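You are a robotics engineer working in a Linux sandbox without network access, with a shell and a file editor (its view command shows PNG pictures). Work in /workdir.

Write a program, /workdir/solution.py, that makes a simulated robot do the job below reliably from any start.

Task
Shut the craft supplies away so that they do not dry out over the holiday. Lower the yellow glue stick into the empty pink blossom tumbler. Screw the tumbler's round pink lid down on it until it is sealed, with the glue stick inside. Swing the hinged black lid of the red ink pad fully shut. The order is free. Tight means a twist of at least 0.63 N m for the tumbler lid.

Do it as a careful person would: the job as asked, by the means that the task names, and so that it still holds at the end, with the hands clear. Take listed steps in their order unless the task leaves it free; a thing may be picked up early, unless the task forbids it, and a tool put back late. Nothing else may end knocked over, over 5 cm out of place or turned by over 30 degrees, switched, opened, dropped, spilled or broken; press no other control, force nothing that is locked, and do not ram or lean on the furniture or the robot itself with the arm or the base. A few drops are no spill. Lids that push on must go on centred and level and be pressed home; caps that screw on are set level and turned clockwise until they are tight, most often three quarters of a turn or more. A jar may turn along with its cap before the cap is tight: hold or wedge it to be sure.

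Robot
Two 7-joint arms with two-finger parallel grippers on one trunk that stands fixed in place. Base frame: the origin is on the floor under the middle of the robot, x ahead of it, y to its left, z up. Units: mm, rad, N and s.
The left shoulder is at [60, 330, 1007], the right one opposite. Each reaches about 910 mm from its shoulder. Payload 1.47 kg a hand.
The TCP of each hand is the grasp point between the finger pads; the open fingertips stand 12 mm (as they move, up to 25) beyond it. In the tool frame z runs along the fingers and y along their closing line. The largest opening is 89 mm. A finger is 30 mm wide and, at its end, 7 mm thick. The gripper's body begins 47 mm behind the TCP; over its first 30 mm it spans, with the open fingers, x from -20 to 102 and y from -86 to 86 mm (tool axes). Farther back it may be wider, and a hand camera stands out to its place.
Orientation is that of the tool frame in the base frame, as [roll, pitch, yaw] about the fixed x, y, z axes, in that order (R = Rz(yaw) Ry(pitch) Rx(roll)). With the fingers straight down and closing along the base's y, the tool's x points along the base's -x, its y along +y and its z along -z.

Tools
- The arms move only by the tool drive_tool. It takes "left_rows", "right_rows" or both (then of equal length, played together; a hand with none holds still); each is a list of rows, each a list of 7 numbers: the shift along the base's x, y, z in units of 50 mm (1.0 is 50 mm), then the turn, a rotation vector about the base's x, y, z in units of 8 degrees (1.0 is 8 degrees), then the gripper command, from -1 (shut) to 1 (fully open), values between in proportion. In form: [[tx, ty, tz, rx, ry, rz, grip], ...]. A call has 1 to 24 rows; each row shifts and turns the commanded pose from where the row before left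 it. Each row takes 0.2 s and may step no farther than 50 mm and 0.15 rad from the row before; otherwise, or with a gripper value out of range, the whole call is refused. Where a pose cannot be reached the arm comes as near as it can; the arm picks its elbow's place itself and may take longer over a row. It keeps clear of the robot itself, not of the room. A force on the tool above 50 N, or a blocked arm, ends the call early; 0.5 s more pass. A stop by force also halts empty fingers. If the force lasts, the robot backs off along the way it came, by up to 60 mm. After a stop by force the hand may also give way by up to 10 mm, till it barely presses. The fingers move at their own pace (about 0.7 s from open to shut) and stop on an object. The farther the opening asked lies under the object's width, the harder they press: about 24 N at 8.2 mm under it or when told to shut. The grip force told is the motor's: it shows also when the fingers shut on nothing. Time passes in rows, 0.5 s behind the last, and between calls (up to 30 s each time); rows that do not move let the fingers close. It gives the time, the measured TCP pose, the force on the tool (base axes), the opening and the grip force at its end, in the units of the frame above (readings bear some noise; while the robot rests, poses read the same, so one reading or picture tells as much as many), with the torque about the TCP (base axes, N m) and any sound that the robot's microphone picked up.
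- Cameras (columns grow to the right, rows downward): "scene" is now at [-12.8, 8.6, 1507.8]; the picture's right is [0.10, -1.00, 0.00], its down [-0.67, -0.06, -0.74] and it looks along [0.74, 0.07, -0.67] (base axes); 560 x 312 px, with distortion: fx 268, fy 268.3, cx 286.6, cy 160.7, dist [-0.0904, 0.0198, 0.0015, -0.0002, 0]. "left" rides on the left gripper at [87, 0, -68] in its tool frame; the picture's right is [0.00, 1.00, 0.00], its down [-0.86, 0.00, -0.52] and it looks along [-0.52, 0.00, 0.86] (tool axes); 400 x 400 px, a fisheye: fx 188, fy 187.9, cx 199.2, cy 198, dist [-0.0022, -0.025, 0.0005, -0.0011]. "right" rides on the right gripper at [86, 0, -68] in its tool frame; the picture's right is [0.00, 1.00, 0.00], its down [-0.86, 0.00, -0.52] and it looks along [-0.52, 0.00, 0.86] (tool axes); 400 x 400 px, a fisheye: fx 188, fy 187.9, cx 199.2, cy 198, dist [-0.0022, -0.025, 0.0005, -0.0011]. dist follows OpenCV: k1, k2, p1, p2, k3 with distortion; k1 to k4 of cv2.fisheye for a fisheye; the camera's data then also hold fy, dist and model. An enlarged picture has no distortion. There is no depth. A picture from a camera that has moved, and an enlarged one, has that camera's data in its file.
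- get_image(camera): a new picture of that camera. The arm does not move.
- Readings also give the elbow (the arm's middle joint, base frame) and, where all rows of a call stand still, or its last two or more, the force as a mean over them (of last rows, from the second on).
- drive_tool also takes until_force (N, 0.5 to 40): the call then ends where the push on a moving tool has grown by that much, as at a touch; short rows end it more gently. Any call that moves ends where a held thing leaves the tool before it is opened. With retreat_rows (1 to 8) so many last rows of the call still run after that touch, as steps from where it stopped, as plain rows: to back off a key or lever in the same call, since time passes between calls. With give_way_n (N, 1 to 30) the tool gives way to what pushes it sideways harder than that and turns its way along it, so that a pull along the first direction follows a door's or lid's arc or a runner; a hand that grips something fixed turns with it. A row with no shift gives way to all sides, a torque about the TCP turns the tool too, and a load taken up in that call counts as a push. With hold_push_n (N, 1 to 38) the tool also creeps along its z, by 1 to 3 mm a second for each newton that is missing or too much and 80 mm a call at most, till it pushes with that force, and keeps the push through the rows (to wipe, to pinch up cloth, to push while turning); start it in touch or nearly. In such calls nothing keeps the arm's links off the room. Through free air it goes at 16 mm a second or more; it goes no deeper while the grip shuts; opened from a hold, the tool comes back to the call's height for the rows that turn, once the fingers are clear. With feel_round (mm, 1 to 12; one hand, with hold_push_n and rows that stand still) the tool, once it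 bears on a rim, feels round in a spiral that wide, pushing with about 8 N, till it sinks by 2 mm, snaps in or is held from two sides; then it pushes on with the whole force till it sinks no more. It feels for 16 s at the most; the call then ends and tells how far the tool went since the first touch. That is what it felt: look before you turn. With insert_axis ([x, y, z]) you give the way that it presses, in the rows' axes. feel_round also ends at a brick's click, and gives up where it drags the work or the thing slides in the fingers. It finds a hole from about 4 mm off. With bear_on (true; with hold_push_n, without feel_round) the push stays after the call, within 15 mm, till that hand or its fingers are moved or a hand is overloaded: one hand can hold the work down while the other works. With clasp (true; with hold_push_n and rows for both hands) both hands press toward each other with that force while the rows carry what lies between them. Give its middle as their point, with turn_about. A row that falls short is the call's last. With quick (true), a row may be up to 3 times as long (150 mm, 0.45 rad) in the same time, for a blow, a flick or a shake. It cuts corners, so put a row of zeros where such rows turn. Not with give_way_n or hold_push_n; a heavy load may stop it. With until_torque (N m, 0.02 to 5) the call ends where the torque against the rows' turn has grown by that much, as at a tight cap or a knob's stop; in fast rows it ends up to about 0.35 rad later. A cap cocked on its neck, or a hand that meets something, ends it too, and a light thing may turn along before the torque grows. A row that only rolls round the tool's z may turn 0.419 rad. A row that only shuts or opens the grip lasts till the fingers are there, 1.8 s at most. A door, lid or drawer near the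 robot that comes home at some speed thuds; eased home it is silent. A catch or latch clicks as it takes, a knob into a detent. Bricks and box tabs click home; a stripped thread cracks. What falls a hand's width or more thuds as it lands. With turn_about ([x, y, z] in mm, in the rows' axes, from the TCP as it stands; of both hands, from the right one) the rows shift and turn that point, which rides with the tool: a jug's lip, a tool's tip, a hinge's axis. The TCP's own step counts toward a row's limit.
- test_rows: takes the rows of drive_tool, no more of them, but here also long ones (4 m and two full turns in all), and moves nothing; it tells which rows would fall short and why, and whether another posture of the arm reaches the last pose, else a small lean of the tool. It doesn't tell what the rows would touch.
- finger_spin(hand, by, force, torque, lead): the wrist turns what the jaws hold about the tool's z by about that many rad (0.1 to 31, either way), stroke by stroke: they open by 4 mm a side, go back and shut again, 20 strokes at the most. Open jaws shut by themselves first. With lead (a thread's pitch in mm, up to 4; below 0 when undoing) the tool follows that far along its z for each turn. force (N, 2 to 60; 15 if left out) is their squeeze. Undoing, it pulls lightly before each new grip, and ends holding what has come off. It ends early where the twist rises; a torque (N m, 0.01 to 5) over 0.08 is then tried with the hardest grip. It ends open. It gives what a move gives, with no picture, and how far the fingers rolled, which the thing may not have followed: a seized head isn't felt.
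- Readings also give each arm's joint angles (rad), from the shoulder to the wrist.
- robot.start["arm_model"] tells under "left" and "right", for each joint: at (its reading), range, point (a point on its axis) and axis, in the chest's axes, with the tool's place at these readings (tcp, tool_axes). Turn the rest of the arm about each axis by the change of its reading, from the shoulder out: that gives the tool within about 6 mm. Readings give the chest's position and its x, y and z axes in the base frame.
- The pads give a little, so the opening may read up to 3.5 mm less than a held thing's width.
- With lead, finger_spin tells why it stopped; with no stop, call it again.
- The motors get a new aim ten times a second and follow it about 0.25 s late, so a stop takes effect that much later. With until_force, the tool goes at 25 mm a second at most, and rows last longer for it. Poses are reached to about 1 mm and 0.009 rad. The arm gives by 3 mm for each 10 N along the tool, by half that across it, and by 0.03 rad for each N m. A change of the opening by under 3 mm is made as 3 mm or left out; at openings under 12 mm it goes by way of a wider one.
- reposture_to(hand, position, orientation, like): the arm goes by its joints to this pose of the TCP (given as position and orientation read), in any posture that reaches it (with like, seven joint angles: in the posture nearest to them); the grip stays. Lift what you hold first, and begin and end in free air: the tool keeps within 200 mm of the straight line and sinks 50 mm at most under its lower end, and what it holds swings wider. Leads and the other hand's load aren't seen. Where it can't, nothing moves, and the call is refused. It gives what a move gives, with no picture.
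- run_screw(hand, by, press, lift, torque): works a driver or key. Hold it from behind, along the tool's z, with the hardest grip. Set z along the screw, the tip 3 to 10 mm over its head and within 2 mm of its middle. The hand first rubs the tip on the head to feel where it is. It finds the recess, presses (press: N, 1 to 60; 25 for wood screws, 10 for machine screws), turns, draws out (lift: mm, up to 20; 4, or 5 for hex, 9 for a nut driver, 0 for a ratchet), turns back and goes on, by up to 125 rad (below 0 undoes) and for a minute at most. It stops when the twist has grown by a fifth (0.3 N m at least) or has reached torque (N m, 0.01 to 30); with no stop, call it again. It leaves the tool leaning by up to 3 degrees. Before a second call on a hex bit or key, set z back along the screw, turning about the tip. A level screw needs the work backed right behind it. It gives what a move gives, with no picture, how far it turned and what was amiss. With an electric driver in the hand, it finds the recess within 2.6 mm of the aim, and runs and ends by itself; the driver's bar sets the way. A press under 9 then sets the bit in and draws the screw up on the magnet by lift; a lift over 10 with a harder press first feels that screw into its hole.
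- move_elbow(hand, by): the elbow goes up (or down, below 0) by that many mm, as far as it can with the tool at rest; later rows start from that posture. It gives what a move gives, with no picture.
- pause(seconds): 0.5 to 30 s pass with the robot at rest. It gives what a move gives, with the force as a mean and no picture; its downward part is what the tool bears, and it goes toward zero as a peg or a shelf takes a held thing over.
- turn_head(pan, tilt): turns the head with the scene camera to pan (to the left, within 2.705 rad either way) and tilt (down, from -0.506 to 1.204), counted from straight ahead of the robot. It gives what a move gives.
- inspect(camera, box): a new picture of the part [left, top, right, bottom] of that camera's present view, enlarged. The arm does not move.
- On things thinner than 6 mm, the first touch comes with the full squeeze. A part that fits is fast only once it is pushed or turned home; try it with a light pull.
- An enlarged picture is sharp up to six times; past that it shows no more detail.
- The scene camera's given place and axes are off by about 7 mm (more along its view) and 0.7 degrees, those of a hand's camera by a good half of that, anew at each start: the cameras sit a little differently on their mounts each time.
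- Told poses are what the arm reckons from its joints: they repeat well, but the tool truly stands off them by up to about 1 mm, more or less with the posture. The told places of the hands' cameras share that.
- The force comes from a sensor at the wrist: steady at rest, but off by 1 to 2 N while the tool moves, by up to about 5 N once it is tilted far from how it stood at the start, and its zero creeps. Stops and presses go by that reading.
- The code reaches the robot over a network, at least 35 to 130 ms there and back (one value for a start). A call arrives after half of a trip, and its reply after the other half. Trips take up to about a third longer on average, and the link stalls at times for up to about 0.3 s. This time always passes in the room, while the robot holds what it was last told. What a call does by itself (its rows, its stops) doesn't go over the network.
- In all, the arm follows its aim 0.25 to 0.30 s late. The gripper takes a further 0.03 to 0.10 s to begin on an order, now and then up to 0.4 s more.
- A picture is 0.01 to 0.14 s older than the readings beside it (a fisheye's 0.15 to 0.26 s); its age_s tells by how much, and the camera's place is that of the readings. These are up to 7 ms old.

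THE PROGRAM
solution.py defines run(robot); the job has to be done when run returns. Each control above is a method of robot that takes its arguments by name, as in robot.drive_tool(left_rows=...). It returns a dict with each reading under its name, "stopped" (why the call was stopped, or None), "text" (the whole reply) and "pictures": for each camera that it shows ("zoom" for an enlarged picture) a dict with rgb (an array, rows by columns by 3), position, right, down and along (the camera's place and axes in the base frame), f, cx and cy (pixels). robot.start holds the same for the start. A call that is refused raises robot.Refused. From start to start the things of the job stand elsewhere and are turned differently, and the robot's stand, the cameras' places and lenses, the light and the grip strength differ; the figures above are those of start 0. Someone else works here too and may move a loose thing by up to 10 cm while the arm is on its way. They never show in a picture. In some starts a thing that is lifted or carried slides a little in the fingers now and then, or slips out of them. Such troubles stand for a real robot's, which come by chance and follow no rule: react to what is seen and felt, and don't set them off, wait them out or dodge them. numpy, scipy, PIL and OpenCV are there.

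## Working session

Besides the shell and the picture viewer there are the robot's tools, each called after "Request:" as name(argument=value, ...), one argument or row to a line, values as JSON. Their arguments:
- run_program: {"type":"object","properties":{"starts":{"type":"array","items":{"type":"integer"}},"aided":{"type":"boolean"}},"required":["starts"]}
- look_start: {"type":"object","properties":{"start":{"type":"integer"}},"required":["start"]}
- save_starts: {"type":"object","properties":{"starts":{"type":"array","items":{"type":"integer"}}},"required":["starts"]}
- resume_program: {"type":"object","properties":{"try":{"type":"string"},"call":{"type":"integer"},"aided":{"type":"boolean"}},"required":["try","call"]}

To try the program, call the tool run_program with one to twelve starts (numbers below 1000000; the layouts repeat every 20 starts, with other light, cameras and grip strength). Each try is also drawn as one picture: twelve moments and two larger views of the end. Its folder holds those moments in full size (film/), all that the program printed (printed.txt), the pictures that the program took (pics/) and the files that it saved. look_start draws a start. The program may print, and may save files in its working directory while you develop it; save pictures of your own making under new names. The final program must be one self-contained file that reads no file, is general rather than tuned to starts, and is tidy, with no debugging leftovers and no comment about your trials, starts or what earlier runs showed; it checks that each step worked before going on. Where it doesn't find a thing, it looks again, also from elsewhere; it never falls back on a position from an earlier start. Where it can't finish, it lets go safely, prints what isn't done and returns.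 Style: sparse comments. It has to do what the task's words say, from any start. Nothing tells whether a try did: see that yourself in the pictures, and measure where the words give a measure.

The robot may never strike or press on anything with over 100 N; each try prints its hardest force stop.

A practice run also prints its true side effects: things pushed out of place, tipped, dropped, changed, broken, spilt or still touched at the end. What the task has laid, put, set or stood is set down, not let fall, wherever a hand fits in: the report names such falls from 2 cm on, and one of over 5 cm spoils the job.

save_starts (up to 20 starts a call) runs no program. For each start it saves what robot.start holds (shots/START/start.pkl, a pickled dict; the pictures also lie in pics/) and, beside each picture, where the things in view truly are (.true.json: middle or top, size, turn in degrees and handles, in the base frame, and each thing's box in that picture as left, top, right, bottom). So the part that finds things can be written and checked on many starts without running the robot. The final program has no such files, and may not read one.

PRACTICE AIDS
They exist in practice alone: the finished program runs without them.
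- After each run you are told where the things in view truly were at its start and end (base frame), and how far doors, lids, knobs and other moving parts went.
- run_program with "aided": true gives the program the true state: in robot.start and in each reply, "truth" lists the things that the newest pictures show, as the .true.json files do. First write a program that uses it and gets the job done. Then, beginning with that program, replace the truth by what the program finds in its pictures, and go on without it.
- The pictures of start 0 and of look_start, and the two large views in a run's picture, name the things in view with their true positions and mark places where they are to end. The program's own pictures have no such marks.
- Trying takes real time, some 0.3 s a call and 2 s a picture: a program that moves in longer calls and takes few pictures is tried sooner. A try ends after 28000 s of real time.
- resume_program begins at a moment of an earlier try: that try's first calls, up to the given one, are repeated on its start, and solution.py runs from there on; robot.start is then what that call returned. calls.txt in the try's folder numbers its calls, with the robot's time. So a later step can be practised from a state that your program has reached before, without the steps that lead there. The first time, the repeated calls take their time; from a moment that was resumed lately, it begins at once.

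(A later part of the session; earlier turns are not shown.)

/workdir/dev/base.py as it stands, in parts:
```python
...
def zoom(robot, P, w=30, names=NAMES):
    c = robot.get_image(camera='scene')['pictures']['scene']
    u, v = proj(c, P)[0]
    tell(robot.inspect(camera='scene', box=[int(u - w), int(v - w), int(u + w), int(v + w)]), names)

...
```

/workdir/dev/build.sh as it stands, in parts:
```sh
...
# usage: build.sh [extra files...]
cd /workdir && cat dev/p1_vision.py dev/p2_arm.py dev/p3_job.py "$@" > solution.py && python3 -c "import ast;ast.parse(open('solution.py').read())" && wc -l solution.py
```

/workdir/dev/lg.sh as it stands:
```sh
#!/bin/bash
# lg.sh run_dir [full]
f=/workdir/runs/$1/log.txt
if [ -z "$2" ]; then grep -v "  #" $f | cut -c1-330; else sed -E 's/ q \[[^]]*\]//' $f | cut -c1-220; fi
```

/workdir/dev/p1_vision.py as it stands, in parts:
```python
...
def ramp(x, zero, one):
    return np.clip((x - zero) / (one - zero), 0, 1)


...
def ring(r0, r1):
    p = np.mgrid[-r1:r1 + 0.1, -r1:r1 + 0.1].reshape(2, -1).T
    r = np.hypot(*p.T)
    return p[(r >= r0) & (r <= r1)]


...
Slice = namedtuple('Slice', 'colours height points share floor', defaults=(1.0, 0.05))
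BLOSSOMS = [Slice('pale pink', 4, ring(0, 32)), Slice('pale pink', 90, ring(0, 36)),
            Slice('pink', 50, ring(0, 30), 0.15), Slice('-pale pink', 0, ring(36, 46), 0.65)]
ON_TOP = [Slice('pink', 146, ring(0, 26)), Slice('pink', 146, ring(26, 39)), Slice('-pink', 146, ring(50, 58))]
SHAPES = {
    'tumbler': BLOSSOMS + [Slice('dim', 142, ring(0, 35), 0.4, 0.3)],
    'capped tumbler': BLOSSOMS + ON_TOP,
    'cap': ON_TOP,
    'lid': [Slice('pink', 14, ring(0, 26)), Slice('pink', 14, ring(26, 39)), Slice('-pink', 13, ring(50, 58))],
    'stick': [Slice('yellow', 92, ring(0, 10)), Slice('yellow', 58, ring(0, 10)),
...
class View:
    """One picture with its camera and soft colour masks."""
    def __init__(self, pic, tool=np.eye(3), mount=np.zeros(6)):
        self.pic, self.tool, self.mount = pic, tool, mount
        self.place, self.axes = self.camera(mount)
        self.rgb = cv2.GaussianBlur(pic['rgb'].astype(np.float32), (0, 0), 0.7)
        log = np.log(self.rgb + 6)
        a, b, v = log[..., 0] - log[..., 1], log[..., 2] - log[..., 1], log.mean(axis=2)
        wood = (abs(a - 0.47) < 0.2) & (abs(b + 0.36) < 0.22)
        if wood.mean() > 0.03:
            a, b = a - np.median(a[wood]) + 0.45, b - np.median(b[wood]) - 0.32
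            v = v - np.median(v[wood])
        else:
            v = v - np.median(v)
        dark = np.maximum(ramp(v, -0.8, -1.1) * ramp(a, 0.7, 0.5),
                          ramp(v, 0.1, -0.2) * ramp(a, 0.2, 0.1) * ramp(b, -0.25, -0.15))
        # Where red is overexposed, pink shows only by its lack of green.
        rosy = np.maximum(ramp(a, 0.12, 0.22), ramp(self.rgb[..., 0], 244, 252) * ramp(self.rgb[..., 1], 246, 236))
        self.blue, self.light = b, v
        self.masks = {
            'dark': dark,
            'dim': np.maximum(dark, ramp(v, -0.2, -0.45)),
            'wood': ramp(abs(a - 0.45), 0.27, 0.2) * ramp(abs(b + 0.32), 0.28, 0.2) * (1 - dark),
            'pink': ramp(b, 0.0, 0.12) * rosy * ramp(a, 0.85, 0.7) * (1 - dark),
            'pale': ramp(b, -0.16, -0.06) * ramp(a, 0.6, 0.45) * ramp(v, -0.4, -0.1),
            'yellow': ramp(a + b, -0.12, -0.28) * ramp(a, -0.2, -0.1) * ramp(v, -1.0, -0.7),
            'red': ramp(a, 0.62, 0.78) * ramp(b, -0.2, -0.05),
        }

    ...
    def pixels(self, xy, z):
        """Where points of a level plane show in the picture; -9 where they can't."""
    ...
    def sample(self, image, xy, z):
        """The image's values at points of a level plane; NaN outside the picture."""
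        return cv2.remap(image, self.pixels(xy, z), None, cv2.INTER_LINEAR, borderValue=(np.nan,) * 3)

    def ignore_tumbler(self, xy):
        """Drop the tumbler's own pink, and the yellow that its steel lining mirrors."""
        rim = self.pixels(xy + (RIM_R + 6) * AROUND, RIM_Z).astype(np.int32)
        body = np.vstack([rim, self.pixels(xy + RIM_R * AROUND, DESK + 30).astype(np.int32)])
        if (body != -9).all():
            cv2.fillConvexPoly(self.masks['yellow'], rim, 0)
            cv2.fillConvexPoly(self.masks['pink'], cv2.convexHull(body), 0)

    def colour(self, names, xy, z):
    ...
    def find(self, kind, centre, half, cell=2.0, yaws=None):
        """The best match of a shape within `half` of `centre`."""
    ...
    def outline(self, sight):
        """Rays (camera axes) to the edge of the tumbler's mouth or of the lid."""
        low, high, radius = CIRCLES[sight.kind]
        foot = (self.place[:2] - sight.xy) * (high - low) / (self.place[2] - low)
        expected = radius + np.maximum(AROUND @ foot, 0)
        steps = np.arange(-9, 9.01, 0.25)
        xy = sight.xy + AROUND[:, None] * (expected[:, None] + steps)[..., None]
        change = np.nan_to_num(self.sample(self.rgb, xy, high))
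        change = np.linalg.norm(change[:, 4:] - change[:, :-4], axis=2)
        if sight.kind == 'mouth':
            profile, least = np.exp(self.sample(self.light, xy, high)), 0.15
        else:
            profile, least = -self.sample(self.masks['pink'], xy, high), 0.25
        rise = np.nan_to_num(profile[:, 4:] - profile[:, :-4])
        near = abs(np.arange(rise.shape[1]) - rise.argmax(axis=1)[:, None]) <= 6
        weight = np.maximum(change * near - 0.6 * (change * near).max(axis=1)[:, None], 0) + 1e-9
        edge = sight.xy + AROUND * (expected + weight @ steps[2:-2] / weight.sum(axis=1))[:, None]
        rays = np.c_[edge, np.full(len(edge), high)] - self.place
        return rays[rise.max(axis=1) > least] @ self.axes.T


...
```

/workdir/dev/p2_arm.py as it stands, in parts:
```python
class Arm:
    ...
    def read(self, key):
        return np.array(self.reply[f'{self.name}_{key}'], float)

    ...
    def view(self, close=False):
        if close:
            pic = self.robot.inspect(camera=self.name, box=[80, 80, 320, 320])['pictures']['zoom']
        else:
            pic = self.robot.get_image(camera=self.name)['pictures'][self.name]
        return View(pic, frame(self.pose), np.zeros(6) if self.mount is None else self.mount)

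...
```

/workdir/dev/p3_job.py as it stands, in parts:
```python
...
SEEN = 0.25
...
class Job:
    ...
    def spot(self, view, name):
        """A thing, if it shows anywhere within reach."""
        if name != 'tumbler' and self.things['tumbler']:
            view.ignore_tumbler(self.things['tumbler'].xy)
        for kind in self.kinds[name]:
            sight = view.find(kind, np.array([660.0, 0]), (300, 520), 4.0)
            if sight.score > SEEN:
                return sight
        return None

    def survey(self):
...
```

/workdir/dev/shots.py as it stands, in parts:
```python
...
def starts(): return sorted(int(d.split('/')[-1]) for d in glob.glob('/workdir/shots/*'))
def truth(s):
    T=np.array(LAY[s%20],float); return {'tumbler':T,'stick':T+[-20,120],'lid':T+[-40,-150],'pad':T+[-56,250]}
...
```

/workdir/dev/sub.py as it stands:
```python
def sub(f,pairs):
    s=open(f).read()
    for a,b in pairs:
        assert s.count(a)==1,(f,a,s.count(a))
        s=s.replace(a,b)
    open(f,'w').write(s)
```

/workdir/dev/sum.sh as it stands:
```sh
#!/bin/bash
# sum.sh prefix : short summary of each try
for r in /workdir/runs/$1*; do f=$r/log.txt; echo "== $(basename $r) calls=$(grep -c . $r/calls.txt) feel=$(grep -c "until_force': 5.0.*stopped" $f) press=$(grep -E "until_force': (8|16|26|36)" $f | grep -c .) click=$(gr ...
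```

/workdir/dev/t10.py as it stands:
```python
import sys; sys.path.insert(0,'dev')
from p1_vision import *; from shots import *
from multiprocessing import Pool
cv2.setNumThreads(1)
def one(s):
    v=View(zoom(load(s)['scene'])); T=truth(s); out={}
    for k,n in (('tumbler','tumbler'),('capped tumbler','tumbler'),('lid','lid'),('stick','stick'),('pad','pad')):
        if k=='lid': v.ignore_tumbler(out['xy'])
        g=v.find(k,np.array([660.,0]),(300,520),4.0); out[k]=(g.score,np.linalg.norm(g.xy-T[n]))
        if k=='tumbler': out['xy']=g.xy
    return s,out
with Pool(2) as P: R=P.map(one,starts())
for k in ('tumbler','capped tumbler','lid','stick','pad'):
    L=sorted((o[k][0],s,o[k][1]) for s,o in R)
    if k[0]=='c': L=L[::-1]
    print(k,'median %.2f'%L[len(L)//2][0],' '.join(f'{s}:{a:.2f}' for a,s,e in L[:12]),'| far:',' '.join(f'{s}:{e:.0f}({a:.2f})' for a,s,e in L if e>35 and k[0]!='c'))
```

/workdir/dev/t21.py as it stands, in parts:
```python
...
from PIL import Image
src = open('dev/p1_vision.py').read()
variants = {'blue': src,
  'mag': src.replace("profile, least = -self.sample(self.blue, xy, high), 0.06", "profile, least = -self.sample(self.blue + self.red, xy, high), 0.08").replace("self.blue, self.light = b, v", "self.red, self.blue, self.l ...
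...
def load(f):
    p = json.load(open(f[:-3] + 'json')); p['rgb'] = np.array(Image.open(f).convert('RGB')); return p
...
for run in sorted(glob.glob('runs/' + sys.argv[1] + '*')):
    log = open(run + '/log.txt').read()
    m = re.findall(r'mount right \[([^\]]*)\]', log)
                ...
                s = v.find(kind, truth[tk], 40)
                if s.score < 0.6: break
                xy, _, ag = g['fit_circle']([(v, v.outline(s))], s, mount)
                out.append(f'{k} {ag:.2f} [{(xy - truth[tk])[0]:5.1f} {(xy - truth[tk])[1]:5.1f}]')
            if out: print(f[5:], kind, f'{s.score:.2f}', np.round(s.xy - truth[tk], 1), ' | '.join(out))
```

```bash
cd /workdir; cat > dev/t22.py <<'E'
import sys; sys.path.insert(0,'dev')
from p1_vision import *; from shots import *
R=[]
for s in starts():
    P=load(s); v=View(zoom(P['scene'])); T=truth(s)
    g=v.find('lid',T['lid'],30,4.0)
    c=np.nanmedian(v.sample(v.rgb,(g.xy+ring(0,22))[None],760)[0],axis=0)
    sat=[(P[k]['rgb'][80:320,80:320].max(axis=2)>240).mean() if k!='scene' else (P[k]['rgb'].max(axis=2)>240).mean() for k in ('scene','right')]
    R.append((c[1],s,c.round(),round(g.score,2),np.round(sat,2)))
R.sort(key=lambda r:-r[0])
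for r in R[:16]: print(r[1:])
print('...')
for r in R[-4:]: print(r[1:])
print([ (r[1],r[4][1]) for r in sorted(R,key=lambda r:-r[4][1])[:10]])
E
python3 dev/t22.py; python3 - <<'E'
import json, glob, numpy as np
from PIL import Image
P='runs/040_start311/pics/'
fs=[f for f in sorted(glob.glob(P+'*zoom.png')) if json.load(open(f[:-3]+'json'))['position'][2]>1300][:1]+[P+'000_scene.png',P+'178_right.png',P+'180_zoom.png']
M=Image.new('RGB',(1120,712))
for k,f in enumerate(fs): M.paste(Image.open(f).convert('RGB'),((k%2)*560,(k//2)*312))
M.save('pics/cap3.png')
E
```

```text
(1057, array([255., 216., 255.], dtype=float32), 0.88, array([0.35, 0.11]))
(1109, array([239., 177., 229.], dtype=float32), 0.86, array([0.1, 0.1]))
(1036, array([251., 177., 221.], dtype=float32), 0.88, array([0.2 , 0.11]))
(1116, array([243., 174., 230.], dtype=float32), 0.85, array([0.23, 0.  ]))
(15, array([243., 169., 219.], dtype=float32), 0.81, array([0.12, 0.05]))
(1018, array([236., 168., 218.], dtype=float32), 0.89, array([0.09, 0.01]))
(1094, array([235., 166., 223.], dtype=float32), 0.88, array([0.15, 0.  ]))
(1055, array([223., 163., 217.], dtype=float32), 0.82, array([0.19, 0.  ]))
(1008, array([238., 163., 198.], dtype=float32), 0.91, array([0.15, 0.01]))
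(1056, array([238., 163., 209.], dtype=float32), 0.83, array([0.05, 0.  ]))
(1010, array([219., 163., 217.], dtype=float32), 0.93, array([0.1 , 0.02]))
(1003, array([226., 162., 208.], dtype=float32), 0.87, array([0.03, 0.07]))
(1105, array([228., 161., 213.], dtype=float32), 0.83, array([0.06, 0.03]))
(1033, array([230., 160., 206.], dtype=float32), 0.8, array([0.16, 0.03]))
(1093, array([227., 159., 214.], dtype=float32), 0.73, array([0.1, 0. ]))
(1121, array([227., 158., 199.], dtype=float32), 0.86, array([0.2 , 0.01]))
...
(1092, array([56., 41., 57.], dtype=float32), 0.53, array([0.07, 0.  ]))
(1081, array([65., 39., 54.], dtype=float32), 0.62, array([0.02, 0.  ]))
(1111, array([27., 30., 40.], dtype=float32), 0.26, array([0.05, 0.  ]))
(1031, array([26., 29., 38.], dtype=float32), 0.05, array([0., 0.]))
[(1057, np.float64(0.11)), (1036, np.float64(0.11)), (1109, np.float64(0.1)), (1028, np.float64(0.1)), (1113, np.float64(0.08)), (1003, np.float64(0.07)), (1135, np.float64(0.06)), (15, np.float64(0.05)), (1123, np.float64(0.05)), (1013, np.float64(0.04))]
```

View /workdir/pics/cap3.png

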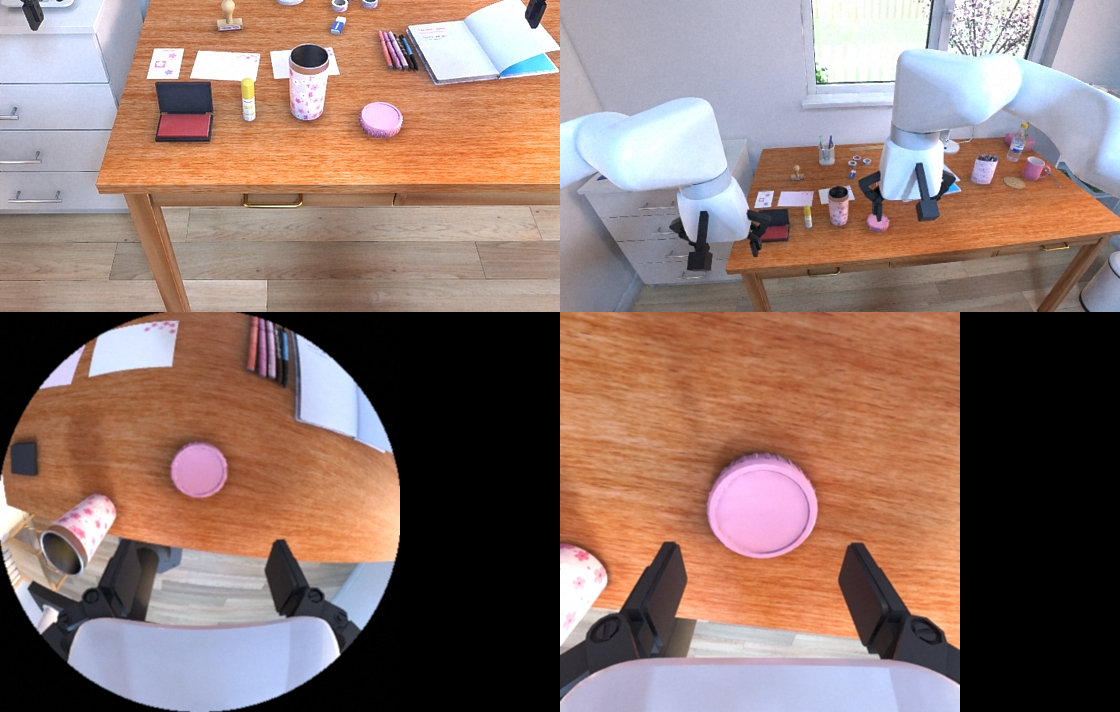

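```bash
cd /workdir; cp dev/p1_vision.py /tmp/p1_old.py; python3 - <<'E'
import sys; sys.path.insert(0,'dev')
from sub import sub
sub('dev/p1_vision.py', [
("""        # Where red is overexposed, pink shows only by its lack of green.
        rosy = np.maximum(ramp(a, 0.12, 0.22), ramp(self.rgb[..., 0], 244, 252) * ramp(self.rgb[..., 1], 246, 236))
""", """        # Overexposed pink shows only by its slight lack of green.
        red, green, blue = np.moveaxis(self.rgb, -1, 0)
        washed = ramp(red, 222, 236) * ramp(np.minimum(red, blue) - green, 6, 14)
"""),
("""            'pink': ramp(b, 0.0, 0.12) * rosy * ramp(a, 0.85, 0.7) * (1 - dark),
""", """            'pink': np.maximum(ramp(b, 0.0, 0.12) * ramp(a, 0.12, 0.22), washed) * ramp(a, 0.85, 0.7) * (1 - dark),
"""),
("""ON_TOP = [Slice('pink', 146, ring(0, 26)), Slice('pink', 146, ring(26, 39)), Slice('-pink', 146, ring(50, 58))]
""", ""),
("""    'capped tumbler': BLOSSOMS + ON_TOP,
    'cap': ON_TOP,
""", """    'capped tumbler': BLOSSOMS + [Slice('pale pink', 150, ring(0, 20)), Slice('pale pink', 150, ring(20, 30)),
                                  Slice('pale pink', 150, ring(30, 40))],
    'cap': [Slice('pink', 146, ring(0, 26)), Slice('pink', 146, ring(26, 39)), Slice('-pink', 146, ring(50, 58))],
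""")])
E
cat > dev/t23.py <<'E'
# capped / open / lid scores in the scene zooms of the kept runs, old and new, with extra exposure
import sys, re, json, glob, numpy as np, cv2
from PIL import Image
from multiprocessing import Pool
cv2.setNumThreads(1)
G = {}
for k, f in (('old', '/tmp/p1_old.py'), ('new', 'dev/p1_vision.py')):
    g = {}; exec(open(f).read(), g); G[k] = g
def load(f, gain):
    p = json.load(open(f[:-3] + 'json')); p['rgb'] = np.clip(np.array(Image.open(f).convert('RGB')) * gain, 0, 255).astype(np.uint8); return p
def one(run):
    fs = [f for f in sorted(glob.glob(run + '/pics/*zoom.png')) if json.load(open(f[:-3] + 'json'))['position'][2] > 1300]
    log = open(run + '/log.txt').read()
    sv = [l for l in log.split('\n') if ' survey ' in l]
    last_open = max(i for i, l in enumerate(sv) if '| lid' in l and re.search(r'truelid \[\[[^\]]*, 75', l))
    out = []
    for gain in (1.0, 1.3):
        for tag, f in (('open', fs[last_open]), ('capped', fs[-1])):
            row = []
            for k, g in G.items():
                v = g['View'](load(f, gain))
                a, b = (v.find(kind, np.array([660., 0]), (300, 520), 4.0) for kind in ('tumbler', 'capped tumbler'))
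                v.ignore_tumbler((a if tag == 'open' else b).xy)
                l = v.find('lid', np.array([660., 0]), (300, 520), 4.0)
                row += [a.score, b.score, l.score]
            out.append((gain, tag, row, np.linalg.norm(a.xy - b.xy)))
    return run, out
with Pool(2) as P: R = P.map(one, sorted(glob.glob('runs/039*') + glob.glob('runs/04*')) [:] if 0 else [r for r in sorted(glob.glob('runs/039*') + glob.glob('runs/04*')) if glob.glob(r + '/pics/*.png')])
for i in range(4):
    A = np.array([o[i][2] for _, o in R]); print(R[0][1][i][:2], 'cols: old open/capped/lid, new open/capped/lid; dist max', max(o[i][3] for _, o in R).round())
    print('  min', A.min(0).round(2)); print('  med', np.median(A, 0).round(2)); print('  max', A.max(0).round(2))
E
python3 dev/t23.py; python3 dev/t10.py
```

```text
(1.0, 'open') cols: old open/capped/lid, new open/capped/lid; dist max 414.0
  min [0.74 0.   0.83 0.74 0.06 0.83]
  med [0.85 0.01 0.89 0.85 0.11 0.89]
  max [0.91 0.02 0.94 0.91 0.36 0.94]
(1.0, 'capped') cols: old open/capped/lid, new open/capped/lid; dist max 328.0
  min [0.27 0.06 0.21 0.28 0.93 0.21]
  med [0.29 0.74 0.23 0.29 0.95 0.28]
  max [0.29 0.84 0.47 0.29 0.97 0.63]
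(1.3, 'open') cols: old open/capped/lid, new open/capped/lid; dist max 410.0
  min [0.35 0.   0.19 0.44 0.07 0.23]
  med [0.81 0.01 0.83 0.82 0.13 0.87]
  max [0.91 0.02 0.93 0.91 0.63 0.94]
(1.3, 'capped') cols: old open/capped/lid, new open/capped/lid; dist max 324.0
  min [0.13 0.01 0.17 0.15 0.46 0.22]
  med [0.28 0.64 0.21 0.28 0.94 0.24]
  max [0.29 0.78 0.3  0.29 0.97 0.32]
tumbler median 0.87 1115:0.40 1000:0.56 1084:0.59 1052:0.63 1008:0.67 1011:0.75 1126:0.75 1121:0.78 14:0.78 1074:0.79 10:0.81 1062:0.81 | far: 
capped tumbler median 0.31 1020:0.85 1114:0.84 1112:0.84 1002:0.84 1079:0.83 1037:0.82 1068:0.81 1066:0.81 1099:0.80 1121:0.77 1057:0.75 1054:0.75 | far: 
lid median 0.82 1000:0.09 1031:0.17 1115:0.19 1032:0.24 1111:0.26 1021:0.26 1001:0.44 1112:0.49 1092:0.53 1100:0.59 1081:0.62 1020:0.66 | far: 1000:427(0.09) 1031:215(0.17) 1021:36(0.26) 1112:44(0.49) 16:36(0.73)
stick median 0.77 1060:0.29 1:0.33 1021:0.33 1011:0.36 1020:0.37 1041:0.44 1071:0.45 0:0.47 1052:0.47 1088:0.51 1132:0.51 1051:0.52 | far: 1106:37(0.81) 1017:41(0.86)
pad median 0.78 1121:0.17 1057:0.23 1080:0.28 1104:0.31 1061:0.33 8:0.34 1001:0.37 1:0.37 13:0.42 1101:0.44 1040:0.45 1100:0.46 | far: 1061:43(0.33) 1040:37(0.45) 1017:36(0.82)
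```

```bash
cd /workdir; python3 - <<'E'
import sys; sys.path.insert(0,'dev')
from sub import sub
sub('dev/p1_vision.py', [
("""    'capped tumbler': BLOSSOMS + [Slice('pale pink', 150, ring(0, 20)), Slice('pale pink', 150, ring(20, 30)),
                                  Slice('pale pink', 150, ring(30, 40))],
""", """    'capped tumbler': BLOSSOMS + [Slice('pale pink', 150, ring(0, 26)), Slice('pale pink', 150, ring(26, 39)),
                                  Slice('pink', 136, ring(30, 42), 0.4), Slice('-pink', 146, ring(50, 58))],
""")])
E
python3 dev/t23.py; python3 dev/t10.py | sed -n 2p; python3 - <<'E'
import json, glob, numpy as np, cv2
from PIL import Image
g={}; exec(open('dev/p1_vision.py').read(), g)
def load(f):
    p = json.load(open(f[:-3] + 'json')); p['rgb'] = np.array(Image.open(f).convert('RGB')); return p
R=[]
for run in [r for r in sorted(glob.glob('runs/039*') + glob.glob('runs/04*')) if glob.glob(r + '/pics/*.png')]:
    f=[f for f in sorted(glob.glob(run + '/pics/*zoom.png')) if json.load(open(f[:-3] + 'json'))['position'][2] > 1300][-1]
    v=g['View'](load(f)); b=v.find('capped tumbler',np.array([660., 0]), (300, 520), 4.0); v.ignore_tumbler(b.xy); l=v.find('lid',np.array([660., 0]), (300, 520), 4.0)
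    R.append((l.score,f,l.xy-b.xy,v,l))
R.sort(key=lambda r:-r[0])
for r in R[:6]: print(r[:3])
ims=[]
for r in R[:2]:
    v=r[3]; im=v.pic['rgb'].copy(); u=v.pixels(r[4].xy[None],754)[0]; cv2.circle(im,(int(u[0]),int(u[1])),22,(0,255,0),1)
    ims.append(np.hstack([im,np.repeat((v.masks['pink']*255).astype(np.uint8)[...,None],3,2)]))
Image.fromarray(np.vstack(ims)).save('pics/cap4.png')
E
```

```text
(1.0, 'open') cols: old open/capped/lid, new open/capped/lid; dist max 338.0
  min [0.74 0.   0.83 0.74 0.03 0.83]
  med [0.85 0.01 0.89 0.85 0.05 0.89]
  max [0.91 0.02 0.94 0.91 0.11 0.94]
(1.0, 'capped') cols: old open/capped/lid, new open/capped/lid; dist max 329.0
  min [0.27 0.06 0.21 0.28 0.63 0.21]
  med [0.29 0.74 0.23 0.29 0.74 0.28]
  max [0.29 0.84 0.47 0.29 0.86 0.63]
(1.3, 'open') cols: old open/capped/lid, new open/capped/lid; dist max 45.0
  min [0.35 0.   0.19 0.44 0.02 0.23]
  med [0.81 0.01 0.83 0.82 0.04 0.87]
  max [0.91 0.02 0.93 0.91 0.12 0.94]
(1.3, 'capped') cols: old open/capped/lid, new open/capped/lid; dist max 325.0
  min [0.13 0.01 0.17 0.15 0.22 0.22]
  med [0.28 0.64 0.21 0.28 0.75 0.24]
  max [0.29 0.78 0.3  0.29 0.87 0.32]
capped tumbler median 0.11 1062:0.42 1103:0.40 1088:0.39 1053:0.38 1022:0.38 1013:0.37 1024:0.37 1019:0.37 1048:0.37 1006:0.35 1052:0.34 1064:0.34 | far: 
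(0.6255626082420349, 'runs/039_start8/pics/234_zoom.png', array([236., 172.]))
(0.5718443989753723, 'runs/039_start5/pics/147_zoom.png', array([136., 144.]))
(0.5671245455741882, 'runs/039_start19/pics/154_zoom.png', array([140., 144.]))
(0.5670651793479919, 'runs/040_start303/pics/144_zoom.png', array([136., 144.]))
(0.5152081251144409, 'runs/040_start307/pics/163_zoom.png', array([136., 136.]))
(0.48199573159217834, 'runs/040_start317/pics/186_zoom.png', array([204., 212.]))
```

View /workdir/pics/cap4.png

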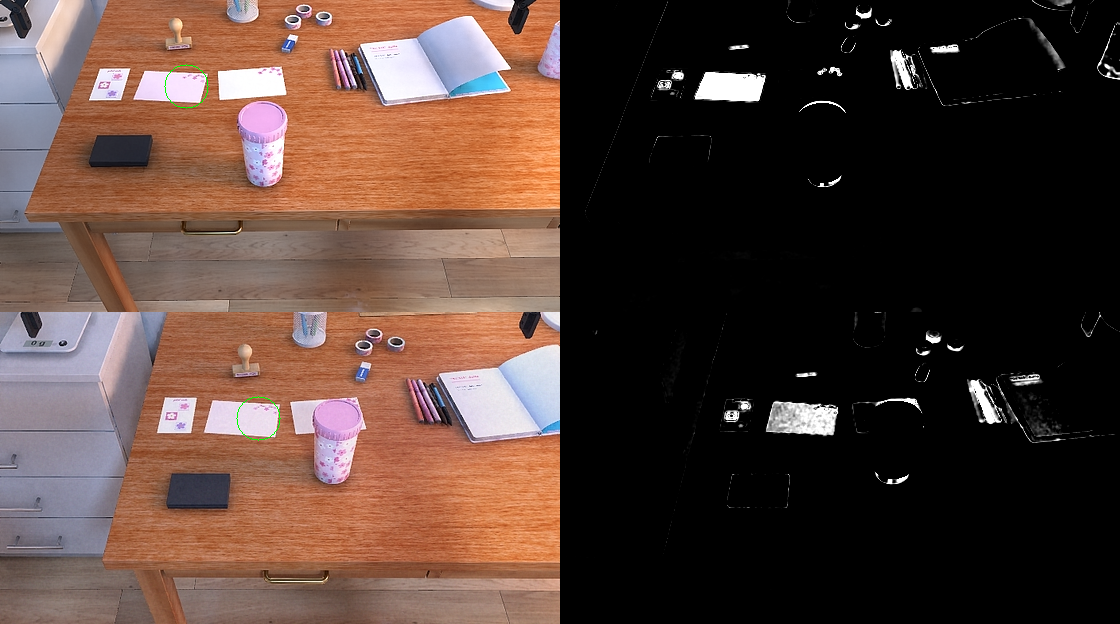

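```bash
cd /workdir; python3 - <<'E'
import sys; sys.path.insert(0,'dev')
from sub import sub
sub('dev/p1_vision.py', [
("""        washed = ramp(red, 222, 236) * ramp(np.minimum(red, blue) - green, 6, 14)
""", """        rosy = ramp(red, 222, 236) * ramp(np.minimum(red, blue) - green, 6, 14)
        pink = ramp(b, 0.0, 0.12) * ramp(a, 0.12, 0.22) * ramp(a, 0.85, 0.7) * (1 - dark)
"""),
("""            'pink': np.maximum(ramp(b, 0.0, 0.12) * ramp(a, 0.12, 0.22), washed) * ramp(a, 0.85, 0.7) * (1 - dark),
""", """            'pink': pink,
            'rosy': np.maximum(pink, rosy * ramp(a, 0.85, 0.7)),
"""),
("""BLOSSOMS = [Slice('pale pink', 4, ring(0, 32)), Slice('pale pink', 90, ring(0, 36)),
            Slice('pink', 50, ring(0, 30), 0.15), Slice('-pale pink', 0, ring(36, 46), 0.65)]
""", """

def lid_shape(height, top='rosy'):
    return [Slice(top, height, ring(0, 26)), Slice(top, height, ring(26, 39)),
            Slice('pink', height - 8, ring(30, 42), 0.3, 0.35), Slice('-rosy', height, ring(50, 58))]


BLOSSOMS = [Slice('pale pink', 4, ring(0, 32)), Slice('pale pink', 90, ring(0, 36)),
            Slice('rosy', 50, ring(0, 30), 0.15), Slice('-pale pink', 0, ring(36, 46), 0.65)]
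"""),
("""    'capped tumbler': BLOSSOMS + [Slice('pale pink', 150, ring(0, 26)), Slice('pale pink', 150, ring(26, 39)),
                                  Slice('pink', 136, ring(30, 42), 0.4), Slice('-pink', 146, ring(50, 58))],
    'cap': [Slice('pink', 146, ring(0, 26)), Slice('pink', 146, ring(26, 39)), Slice('-pink', 146, ring(50, 58))],
    'lid': [Slice('pink', 14, ring(0, 26)), Slice('pink', 14, ring(26, 39)), Slice('-pink', 13, ring(50, 58))],
""", """    'capped tumbler': BLOSSOMS + lid_shape(146, 'pale pink'),
    'cap': lid_shape(146),
    'lid': lid_shape(14),
"""),
("""            cv2.fillConvexPoly(self.masks['pink'], cv2.convexHull(body), 0)
""", """            cv2.fillConvexPoly(self.masks['rosy'], cv2.convexHull(body), 0)
"""),
("-self.sample(self.masks['pink'], xy, high), 0.25", "-self.sample(self.masks['rosy'], xy, high), 0.25"),
])
E
python3 dev/t23.py; python3 dev/t10.py
python3 - <<'E'
s=open('/workdir/dev/t21.py').read()
a=s.index('variants ='); b=s.index('G = {}')
s=s[:a]+"variants = {'old': open('/tmp/p1_old.py').read(), 'new': src}\n"+s[b:]
s=s.replace("                if s.score < 0.6: break\n","                if s.score < 0.25: out.append(f'{k} none {s.score:.2f}'); continue\n").replace("            if out: print","            if any('none' not in o for o in out): print").replace("out.append(f'{k} {ag:.2f}","out.append(f'{k} s={s.score:.2f} {ag:.2f}")
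open('/workdir/dev/t21.py','w').write(s)
E
python3 dev/t21.py 040 > /tmp/t21.txt; grep -c . /tmp/t21.txt; grep " cap " /tmp/t21.txt | grep -v "start311/pics/2[2-9]" | cut -c1-150
```

```text
(1.0, 'open') cols: old open/capped/lid, new open/capped/lid; dist max 343.0
  min [0.74 0.   0.83 0.74 0.04 0.83]
  med [0.85 0.01 0.89 0.85 0.06 0.89]
  max [0.91 0.02 0.94 0.91 0.13 0.94]
(1.0, 'capped') cols: old open/capped/lid, new open/capped/lid; dist max 329.0
  min [0.27 0.06 0.21 0.28 0.63 0.21]
  med [0.29 0.74 0.23 0.29 0.74 0.23]
  max [0.29 0.84 0.47 0.29 0.86 0.32]
(1.3, 'open') cols: old open/capped/lid, new open/capped/lid; dist max 343.0
  min [0.35 0.   0.19 0.44 0.04 0.2 ]
  med [0.81 0.01 0.83 0.82 0.05 0.87]
  max [0.91 0.02 0.93 0.91 0.23 0.94]
(1.3, 'capped') cols: old open/capped/lid, new open/capped/lid; dist max 325.0
  min [0.13 0.01 0.17 0.15 0.21 0.21]
  med [0.28 0.64 0.21 0.28 0.74 0.23]
  max [0.29 0.78 0.3  0.29 0.78 0.31]
tumbler median 0.87 1115:0.40 1000:0.56 1084:0.59 1052:0.63 1008:0.67 1011:0.75 1126:0.75 1121:0.78 14:0.78 1074:0.79 10:0.81 1062:0.81 | far: 
capped tumbler median 0.18 1062:0.44 1103:0.42 1019:0.40 1053:0.39 1088:0.39 1013:0.39 1024:0.38 1022:0.38 1099:0.38 1048:0.38 1052:0.37 1006:0.37 | far: 
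lid median 0.82 1000:0.09 1031:0.15 1115:0.18 1032:0.19 1021:0.25 1111:0.26 1001:0.44 1112:0.49 1092:0.54 1100:0.60 1081:0.63 1020:0.66 | far: 1000:427(0.09) 1031:214(0.15) 1021:36(0.25) 1112:44(0.49) 16:36(0.73)
stick median 0.77 1060:0.29 1:0.33 1021:0.33 1011:0.36 1020:0.37 1041:0.44 1071:0.45 0:0.47 1052:0.47 1088:0.51 1132:0.51 1051:0.52 | far: 1106:37(0.81) 1017:41(0.86)
pad median 0.78 1121:0.17 1057:0.23 1080:0.28 1104:0.31 1061:0.33 8:0.34 1001:0.37 1:0.37 13:0.42 1101:0.44 1040:0.45 1100:0.46 | far: 1061:43(0.33) 1040:37(0.45) 1017:36(0.82)
67
040_start300/pics/137_right.png cap 0.90 [0. 0.] old s=0.91 0.83 [  0.4   0.5] | new s=0.90 0.82 [  0.3   0.5]
040_start300/pics/140_zoom.png cap 0.90 [-2.  0.] old s=0.90 0.81 [ -0.4  -0.4] | new s=0.90 0.80 [ -0.4  -0.4]
040_start302/pics/150_right.png cap 0.92 [0. 0.] old s=0.92 0.82 [  0.4  -0.3] | new s=0.92 0.82 [  0.3  -0.3]
040_start302/pics/152_zoom.png cap 0.90 [-2.  0.] old s=0.91 0.83 [ -0.1   0.2] | new s=0.90 0.84 [ -0.3   0.1]
040_start303/pics/100_right.png cap 0.90 [-2.  0.] old s=0.90 0.69 [ -0.1   0.1] | new s=0.90 0.69 [ -0.1   0.1]
040_start303/pics/103_zoom.png cap 0.92 [-2. -2.] old s=0.92 0.76 [ -0.3  -0.3] | new s=0.92 0.76 [ -0.3  -0.3]
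040_start304/pics/188_right.png cap 0.90 [0. 0.] old s=0.90 0.81 [  1.1  -0.6] | new s=0.90 0.81 [  1.1  -0.6]
040_start304/pics/190_zoom.png cap 0.88 [-2.  0.] old s=0.91 0.76 [  0.8  -0.4] | new s=0.88 0.71 [  0.8  -0.3]
040_start306/pics/038_zoom.png cap 0.28 [  6. -14.] old s=0.28 0.10 [  7.8 -20.8] | new s=0.28 0.10 [  7.8 -20.8]
040_start306/pics/154_right.png cap 0.92 [ 0. -2.] old s=0.92 0.84 [ -0.1  -0.5] | new s=0.92 0.84 [ -0.1  -0.5]
040_start306/pics/156_zoom.png cap 0.93 [ 0. -2.] old s=0.94 0.88 [  0.0  -0.6] | new s=0.93 0.87 [ -0.0  -0.6]
040_start307/pics/118_right.png cap 0.90 [0. 0.] old s=0.90 0.83 [  0.9   1.3] | new s=0.90 0.83 [  0.9   1.3]
040_start307/pics/120_zoom.png cap 0.90 [0. 0.] old s=0.90 0.78 [  0.3   0.7] | new s=0.90 0.77 [  0.3   0.7]
040_start311/pics/202_right.png cap 0.90 [0. 0.] old s=0.90 0.81 [  0.3   0.2] | new s=0.90 0.81 [  0.2   0.2]
040_start311/pics/204_zoom.png cap 0.91 [0. 0.] old none 0.10 | new s=0.91 0.72 [  0.5   0.1]
040_start311/pics/213_right.png cap 0.95 [ 0. -2.] old s=0.95 0.86 [ -0.2  -0.6] | new s=0.95 0.86 [ -0.2  -0.6]
040_start311/pics/219_right.png cap 0.91 [0. 0.] old s=0.91 0.76 [  0.6  -0.6] | new s=0.91 0.77 [  0.6  -0.7]
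040_start312/pics/130_right.png cap 0.91 [-2. -2.] old s=0.91 0.76 [ -0.8  -0.6] | new s=0.91 0.76 [ -0.8  -0.6]
040_start312/pics/133_zoom.png cap 0.91 [0. 0.] old s=0.91 0.78 [ -0.0   0.0] | new s=0.91 0.78 [ -0.0   0.0]
040_start313/pics/141_right.png cap 0.91 [ 0. -2.] old s=0.92 0.81 [  0.2  -0.5] | new s=0.91 0.83 [  0.2  -0.5]
040_start313/pics/144_zoom.png cap 0.89 [-2. -2.] old s=0.92 0.82 [ -0.8  -0.3] | new s=0.89 0.77 [ -0.9  -0.3]
040_start314/pics/147_right.png cap 0.92 [0. 0.] old s=0.92 0.84 [  0.9   0.0] | new s=0.92 0.84 [  0.9   0.0]
040_start314/pics/149_zoom.png cap 0.91 [ 0. -2.] old s=0.91 0.81 [  0.3  -0.3] | new s=0.91 0.81 [  0.3  -0.3]
040_start317/pics/136_right.png cap 0.90 [0. 0.] old s=0.90 0.78 [  0.8   0.9] | new s=0.90 0.77 [  0.7   0.9]
040_start317/pics/138_zoom.png cap 0.89 [0. 0.] old s=0.89 0.80 [  0.3   0.4] | new s=0.89 0.83 [  0.2   0.4]
040_start318/pics/107_right.png cap 0.90 [-2.  0.] old s=0.90 0.80 [  0.3   0.6] | new s=0.90 0.80 [  0.3   0.6]
040_start318/pics/109_zoom.png cap 0.90 [-2.  0.] old s=0.90 0.86 [  0.2   0.2] | new s=0.90 0.86 [  0.1   0.3]
```

```bash
cd /workdir; python3 - <<'E'
import sys; sys.path.insert(0,'dev')
from sub import sub
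sub('dev/p3_job.py', [
("""        for kind in self.kinds[name]:
            sight = view.find(kind, np.array([660.0, 0]), (300, 520), 4.0)
            if sight.score > SEEN:
                return sight
        return None
""", """        sights = (view.find(kind, np.array([660.0, 0]), (300, 520), 4.0) for kind in self.kinds[name])
        if name == 'tumbler':
            sights = [max(sights, key=lambda s: s.score)]
        return next((s for s in sights if s.score > SEEN), None)
""")])
E
grep " lid " /tmp/t21.txt | awk '{print $(NF-4), $(NF-3)}' | sort | head -4; dev/lg.sh 040_start314 | cut -c1-200 | sed -n 5,40p; dev/sum.sh 040 | grep ==
```

```text
s=0.32 0.20
s=0.34 0.28
s=0.35 0.24
s=0.43 0.28
  36.3 survey tumbler [592.  20.] s=0.83 err=[ 2. 20.] | stick [580. 140.] s=0.91 err=[10. 20.] | lid [ 556. -128.] s=0.92 err=[ 6. 22.] | shut pad [540. 272.] s=0.98 yaw=0 err=[ 5. 22.] skew [0. 0.] 
  42.5    fit mouth score 0.43 agree 1.00 [591.7   1.9]
  42.5 look right high tumbler [591.7   1.9] s=0.83 err=[1.7 1.9]
  51.3    fit mouth score 0.62 agree 0.91 [589.7  -0.7]
  51.3 mount right [ 3.4 -0.4 -9.2 -0.1  0.2 -0. ]
  51.3    fit mouth score 1.00 agree 1.00 [590.   -0.9]
  51.3 look right close tumbler [590.   -0.9] s=0.83 err=[ 0.  -0.9]
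  51.3 grasp tumbler right [590.   -0.9 874. ] yaw 0.56 lean 0.00 open 89
  59.3 look left high stick [566. 120.] s=0.84 err=[-4.  0.]
  59.3 PRINT stow_stick: the stick is not where it was seen
  63.5 survey tumbler [580.   0.] s=0.83 err=[-10.   0.] | stick [564. 120.] s=0.90 err=[-6.  0.] | lid [ 544. -148.] s=0.93 err=[-6.  2.] | shut pad [526. 252.] s=0.98 yaw=-180 err=[-9.  2.] skew [-1
  67.3    fit mouth score 1.00 agree 0.96 [590.4  -1.6]
  67.3 look right high tumbler [590.4  -1.6] s=0.83 err=[ 0.4 -1.6]
  69.4    fit mouth score 1.00 agree 0.97 [589.6  -0.7]
  69.4 look right close tumbler [589.6  -0.7] s=0.83 err=[-0.4 -0.7]
  69.4 grasp tumbler right [589.6  -0.7 874. ] yaw 0.55 lean 0.00 open 89
  78.6 look left high stick [566. 122.] s=0.83 err=[-4.  2.]
  85.0 look left close stick [566. 114.] s=0.86 err=[-4. -6.]
  92.5 look left close stick [566. 122.] s=0.92 err=[-4.  2.]
  99.2 look left close stick [566. 114.] s=0.86 err=[-4. -6.]
 106.0 look left close stick [566. 122.] s=0.93 err=[-4.  2.]
 106.0 PRINT stow_stick: the stick does not stay in one place
 110.8 survey tumbler [580.   0.] s=0.83 err=[-10.   0.] | stick [564. 120.] s=0.90 err=[-6.  0.] | lid [ 544. -148.] s=0.93 err=[-6.  2.] | shut pad [526. 252.] s=0.98 yaw=-180 err=[-9.  2.] skew [-1
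 114.6    fit mouth score 1.00 agree 0.99 [590.1  -1.3]
 114.6 look right high tumbler [590.1  -1.3] s=0.83 err=[ 0.1 -1.3]
 116.6    fit mouth score 1.00 agree 1.00 [589.5  -0.7]
 116.6 look right close tumbler [589.5  -0.7] s=0.83 err=[-0.5 -0.7]
 116.6 grasp tumbler right [589.5  -0.7 874. ] yaw 0.56 lean 0.00 open 89
 119.0 look right high stick [570. 120.] s=0.76 err=[0. 0.]
 123.2 look right close stick [570. 118.] s=0.85 err=[ 0. -2.]
 123.2 grasp stick right [569.3 116.9 838.9] yaw 1.02 lean 0.10 open 56
 152.1 survey tumbler [580.   0.] s=0.77 err=[-10.   0.] | None | lid [ 544. -148.] s=0.93 err=[-6.  2.] | shut pad [526. 252.] s=0.98 yaw=0 err=[-9.  2.] skew [-14. -20.] padlid -0.0 truelid [[550.0,
 156.4    fit mouth score 0.98 agree 0.90 [590.6  -1.6]
 156.4 look right high tumbler [590.6  -1.6] s=0.77 err=[ 0.6 -1.6]
 159.2    fit mouth score 0.99 agree 0.89 [590.  -1.]
 159.2 look right close tumbler [590.  -1.] s=0.77 err=[-0. -1.]
== 040_start300 calls=152 feel=1 press=2 click=1 other=
== 040_start302 calls=161 feel=1 press=2 click=1 other=
== 040_start303 calls=117 feel=1 press=1 click=1 other=
== 040_start304 calls=197 feel=1 press=1 click=1 other=heard: thud stopped in row ;
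== 040_start306 calls=164 feel=1 press=1 click=1 other=
== 040_start307 calls=133 feel=2 press=1 click=1 other=
== 040_start311 calls=231 feel=1 press=1 click=1 other=
== 040_start312 calls=150 feel=2 press=1 click=1 other=
== 040_start313 calls=152 feel=1 press=1 click=1 other=
== 040_start314 calls=157 feel=1 press=1 click=1 other=
== 040_start317 calls=156 feel=2 press=1 click=1 other=
== 040_start318 calls=127 feel=1 press=2 click=1 other=
```

```bash
cd /workdir; grep " lid " /tmp/t21.txt | awk '{print}' | grep -v "new s=0.9\|new s=1.0" | cut -c1-140; python3 - <<'E'
import re, glob, numpy as np
R={}
for f in sorted(glob.glob('/workdir/runs/*/log.txt')):
    L=open(f).read().split('\n'); start=f.split('start')[1].split('/')[0]
    last=[]
    for l in L:
        if m:=re.search(r'fit mouth score (\S+) agree (\S+)',l): last.append((float(m[1]),float(m[2])))
        if m:=re.search(r'mount (\w+) \[([^\]]*)\]',l):
            R[(start,m[1])]=(np.array(m[2].split(),float),last[-2:] )
M=np.array([v[0] for v in R.values()]); print(len(M),'std',M.std(0).round(2),'max',abs(M).max(0))
for k,v in sorted(R.items(),key=lambda kv:-abs(kv[1][0][2]))[:14]: print(k,v)
E
```

```text
040_start300/pics/034_zoom.png lid 0.35 [-2. 12.] old s=0.35 0.24 [ -0.2  -0.5] | new s=0.35 0.24 [ -0.2  -0.5]
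040_start307/pics/032_zoom.png lid 0.34 [-4. 12.] old s=0.34 0.28 [  0.6  -0.3] | new s=0.34 0.28 [  0.6  -0.3]
040_start312/pics/034_zoom.png lid 0.43 [-4. 12.] old s=0.43 0.28 [ -1.3  -1.4] | new s=0.43 0.28 [ -1.3  -1.4]
040_start313/pics/036_zoom.png lid 0.32 [-2. 12.] old s=0.32 0.20 [ -0.2  -1.6] | new s=0.32 0.20 [ -0.2  -1.6]
040_start317/pics/030_zoom.png lid 0.53 [0. 6.] old s=0.53 0.37 [  1.2  -3.5] | new s=0.53 0.37 [  1.2  -3.5]
36 std [2.37 3.06 4.23 0.27 0.33 0.45] max [5.6 7.1 9.9 1.1 1.3 2.5]
('16', 'right') (array([ 0.9,  0.1, -9.9,  0.2,  0.7, -0. ]), [(0.78, 1.0), (0.63, 0.94)])
('314', 'right') (array([ 3.4, -0.4, -9.2, -0.1,  0.2, -0. ]), [(0.43, 1.0), (0.62, 0.91)])
('311', 'right') (array([ 0.5, -2.6, -8.8,  0.2,  0.5, -0. ]), [(0.85, 1.0), (0.93, 0.86)])
('12', 'right') (array([ 0.9, -2.5, -8.3,  0.1,  1. ,  0. ]), [(1.0, 0.99), (0.93, 0.82)])
('13', 'right') (array([-1. , -7.1, -7. , -0. ,  0.6, -2.5]), [(1.0, 1.0), (1.0, 0.87)])
('4', 'right') (array([-5.2, -1.3,  6.3, -0.2, -0.2, -0. ]), [(0.72, 0.99), (0.52, 0.76)])
('3', 'right') (array([ 2.2,  2.9, -6. , -0.1,  0.3, -0. ]), [(1.0, 0.97), (1.0, 0.9)])
('18', 'right') (array([-2.9,  2.5,  5.8, -0.1,  0.1, -0. ]), [(0.97, 0.97), (0.65, 0.84)])
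('19', 'right') (array([-5.6, -2.7,  5.7,  0. ,  0.4,  0. ]), [(0.71, 0.97), (0.59, 1.0)])
('14', 'right') (array([-0.3, -1.6,  5.6,  0. ,  1. ,  0. ]), [(1.0, 1.0), (0.66, 0.98)])
('17', 'right') (array([-0.3, -0.8,  5. , -0.4,  0.4, -0. ]), [(0.93, 1.0), (0.66, 0.96)])
('10', 'right') (array([-2.7,  5.7, -4.4,  0. ,  0.3, -0. ]), [(1.0, 0.91), (1.0, 0.87)])
('9', 'right') (array([-0.7,  1. , -4.2, -0.2, -0. , -0. ]), [(1.0, 0.97), (1.0, 0.92)])
('317', 'right') (array([-0.5,  4.5, -4. ,  0. ,  1.3,  0. ]), [(1.0, 0.96), (1.0, 0.68)])
```

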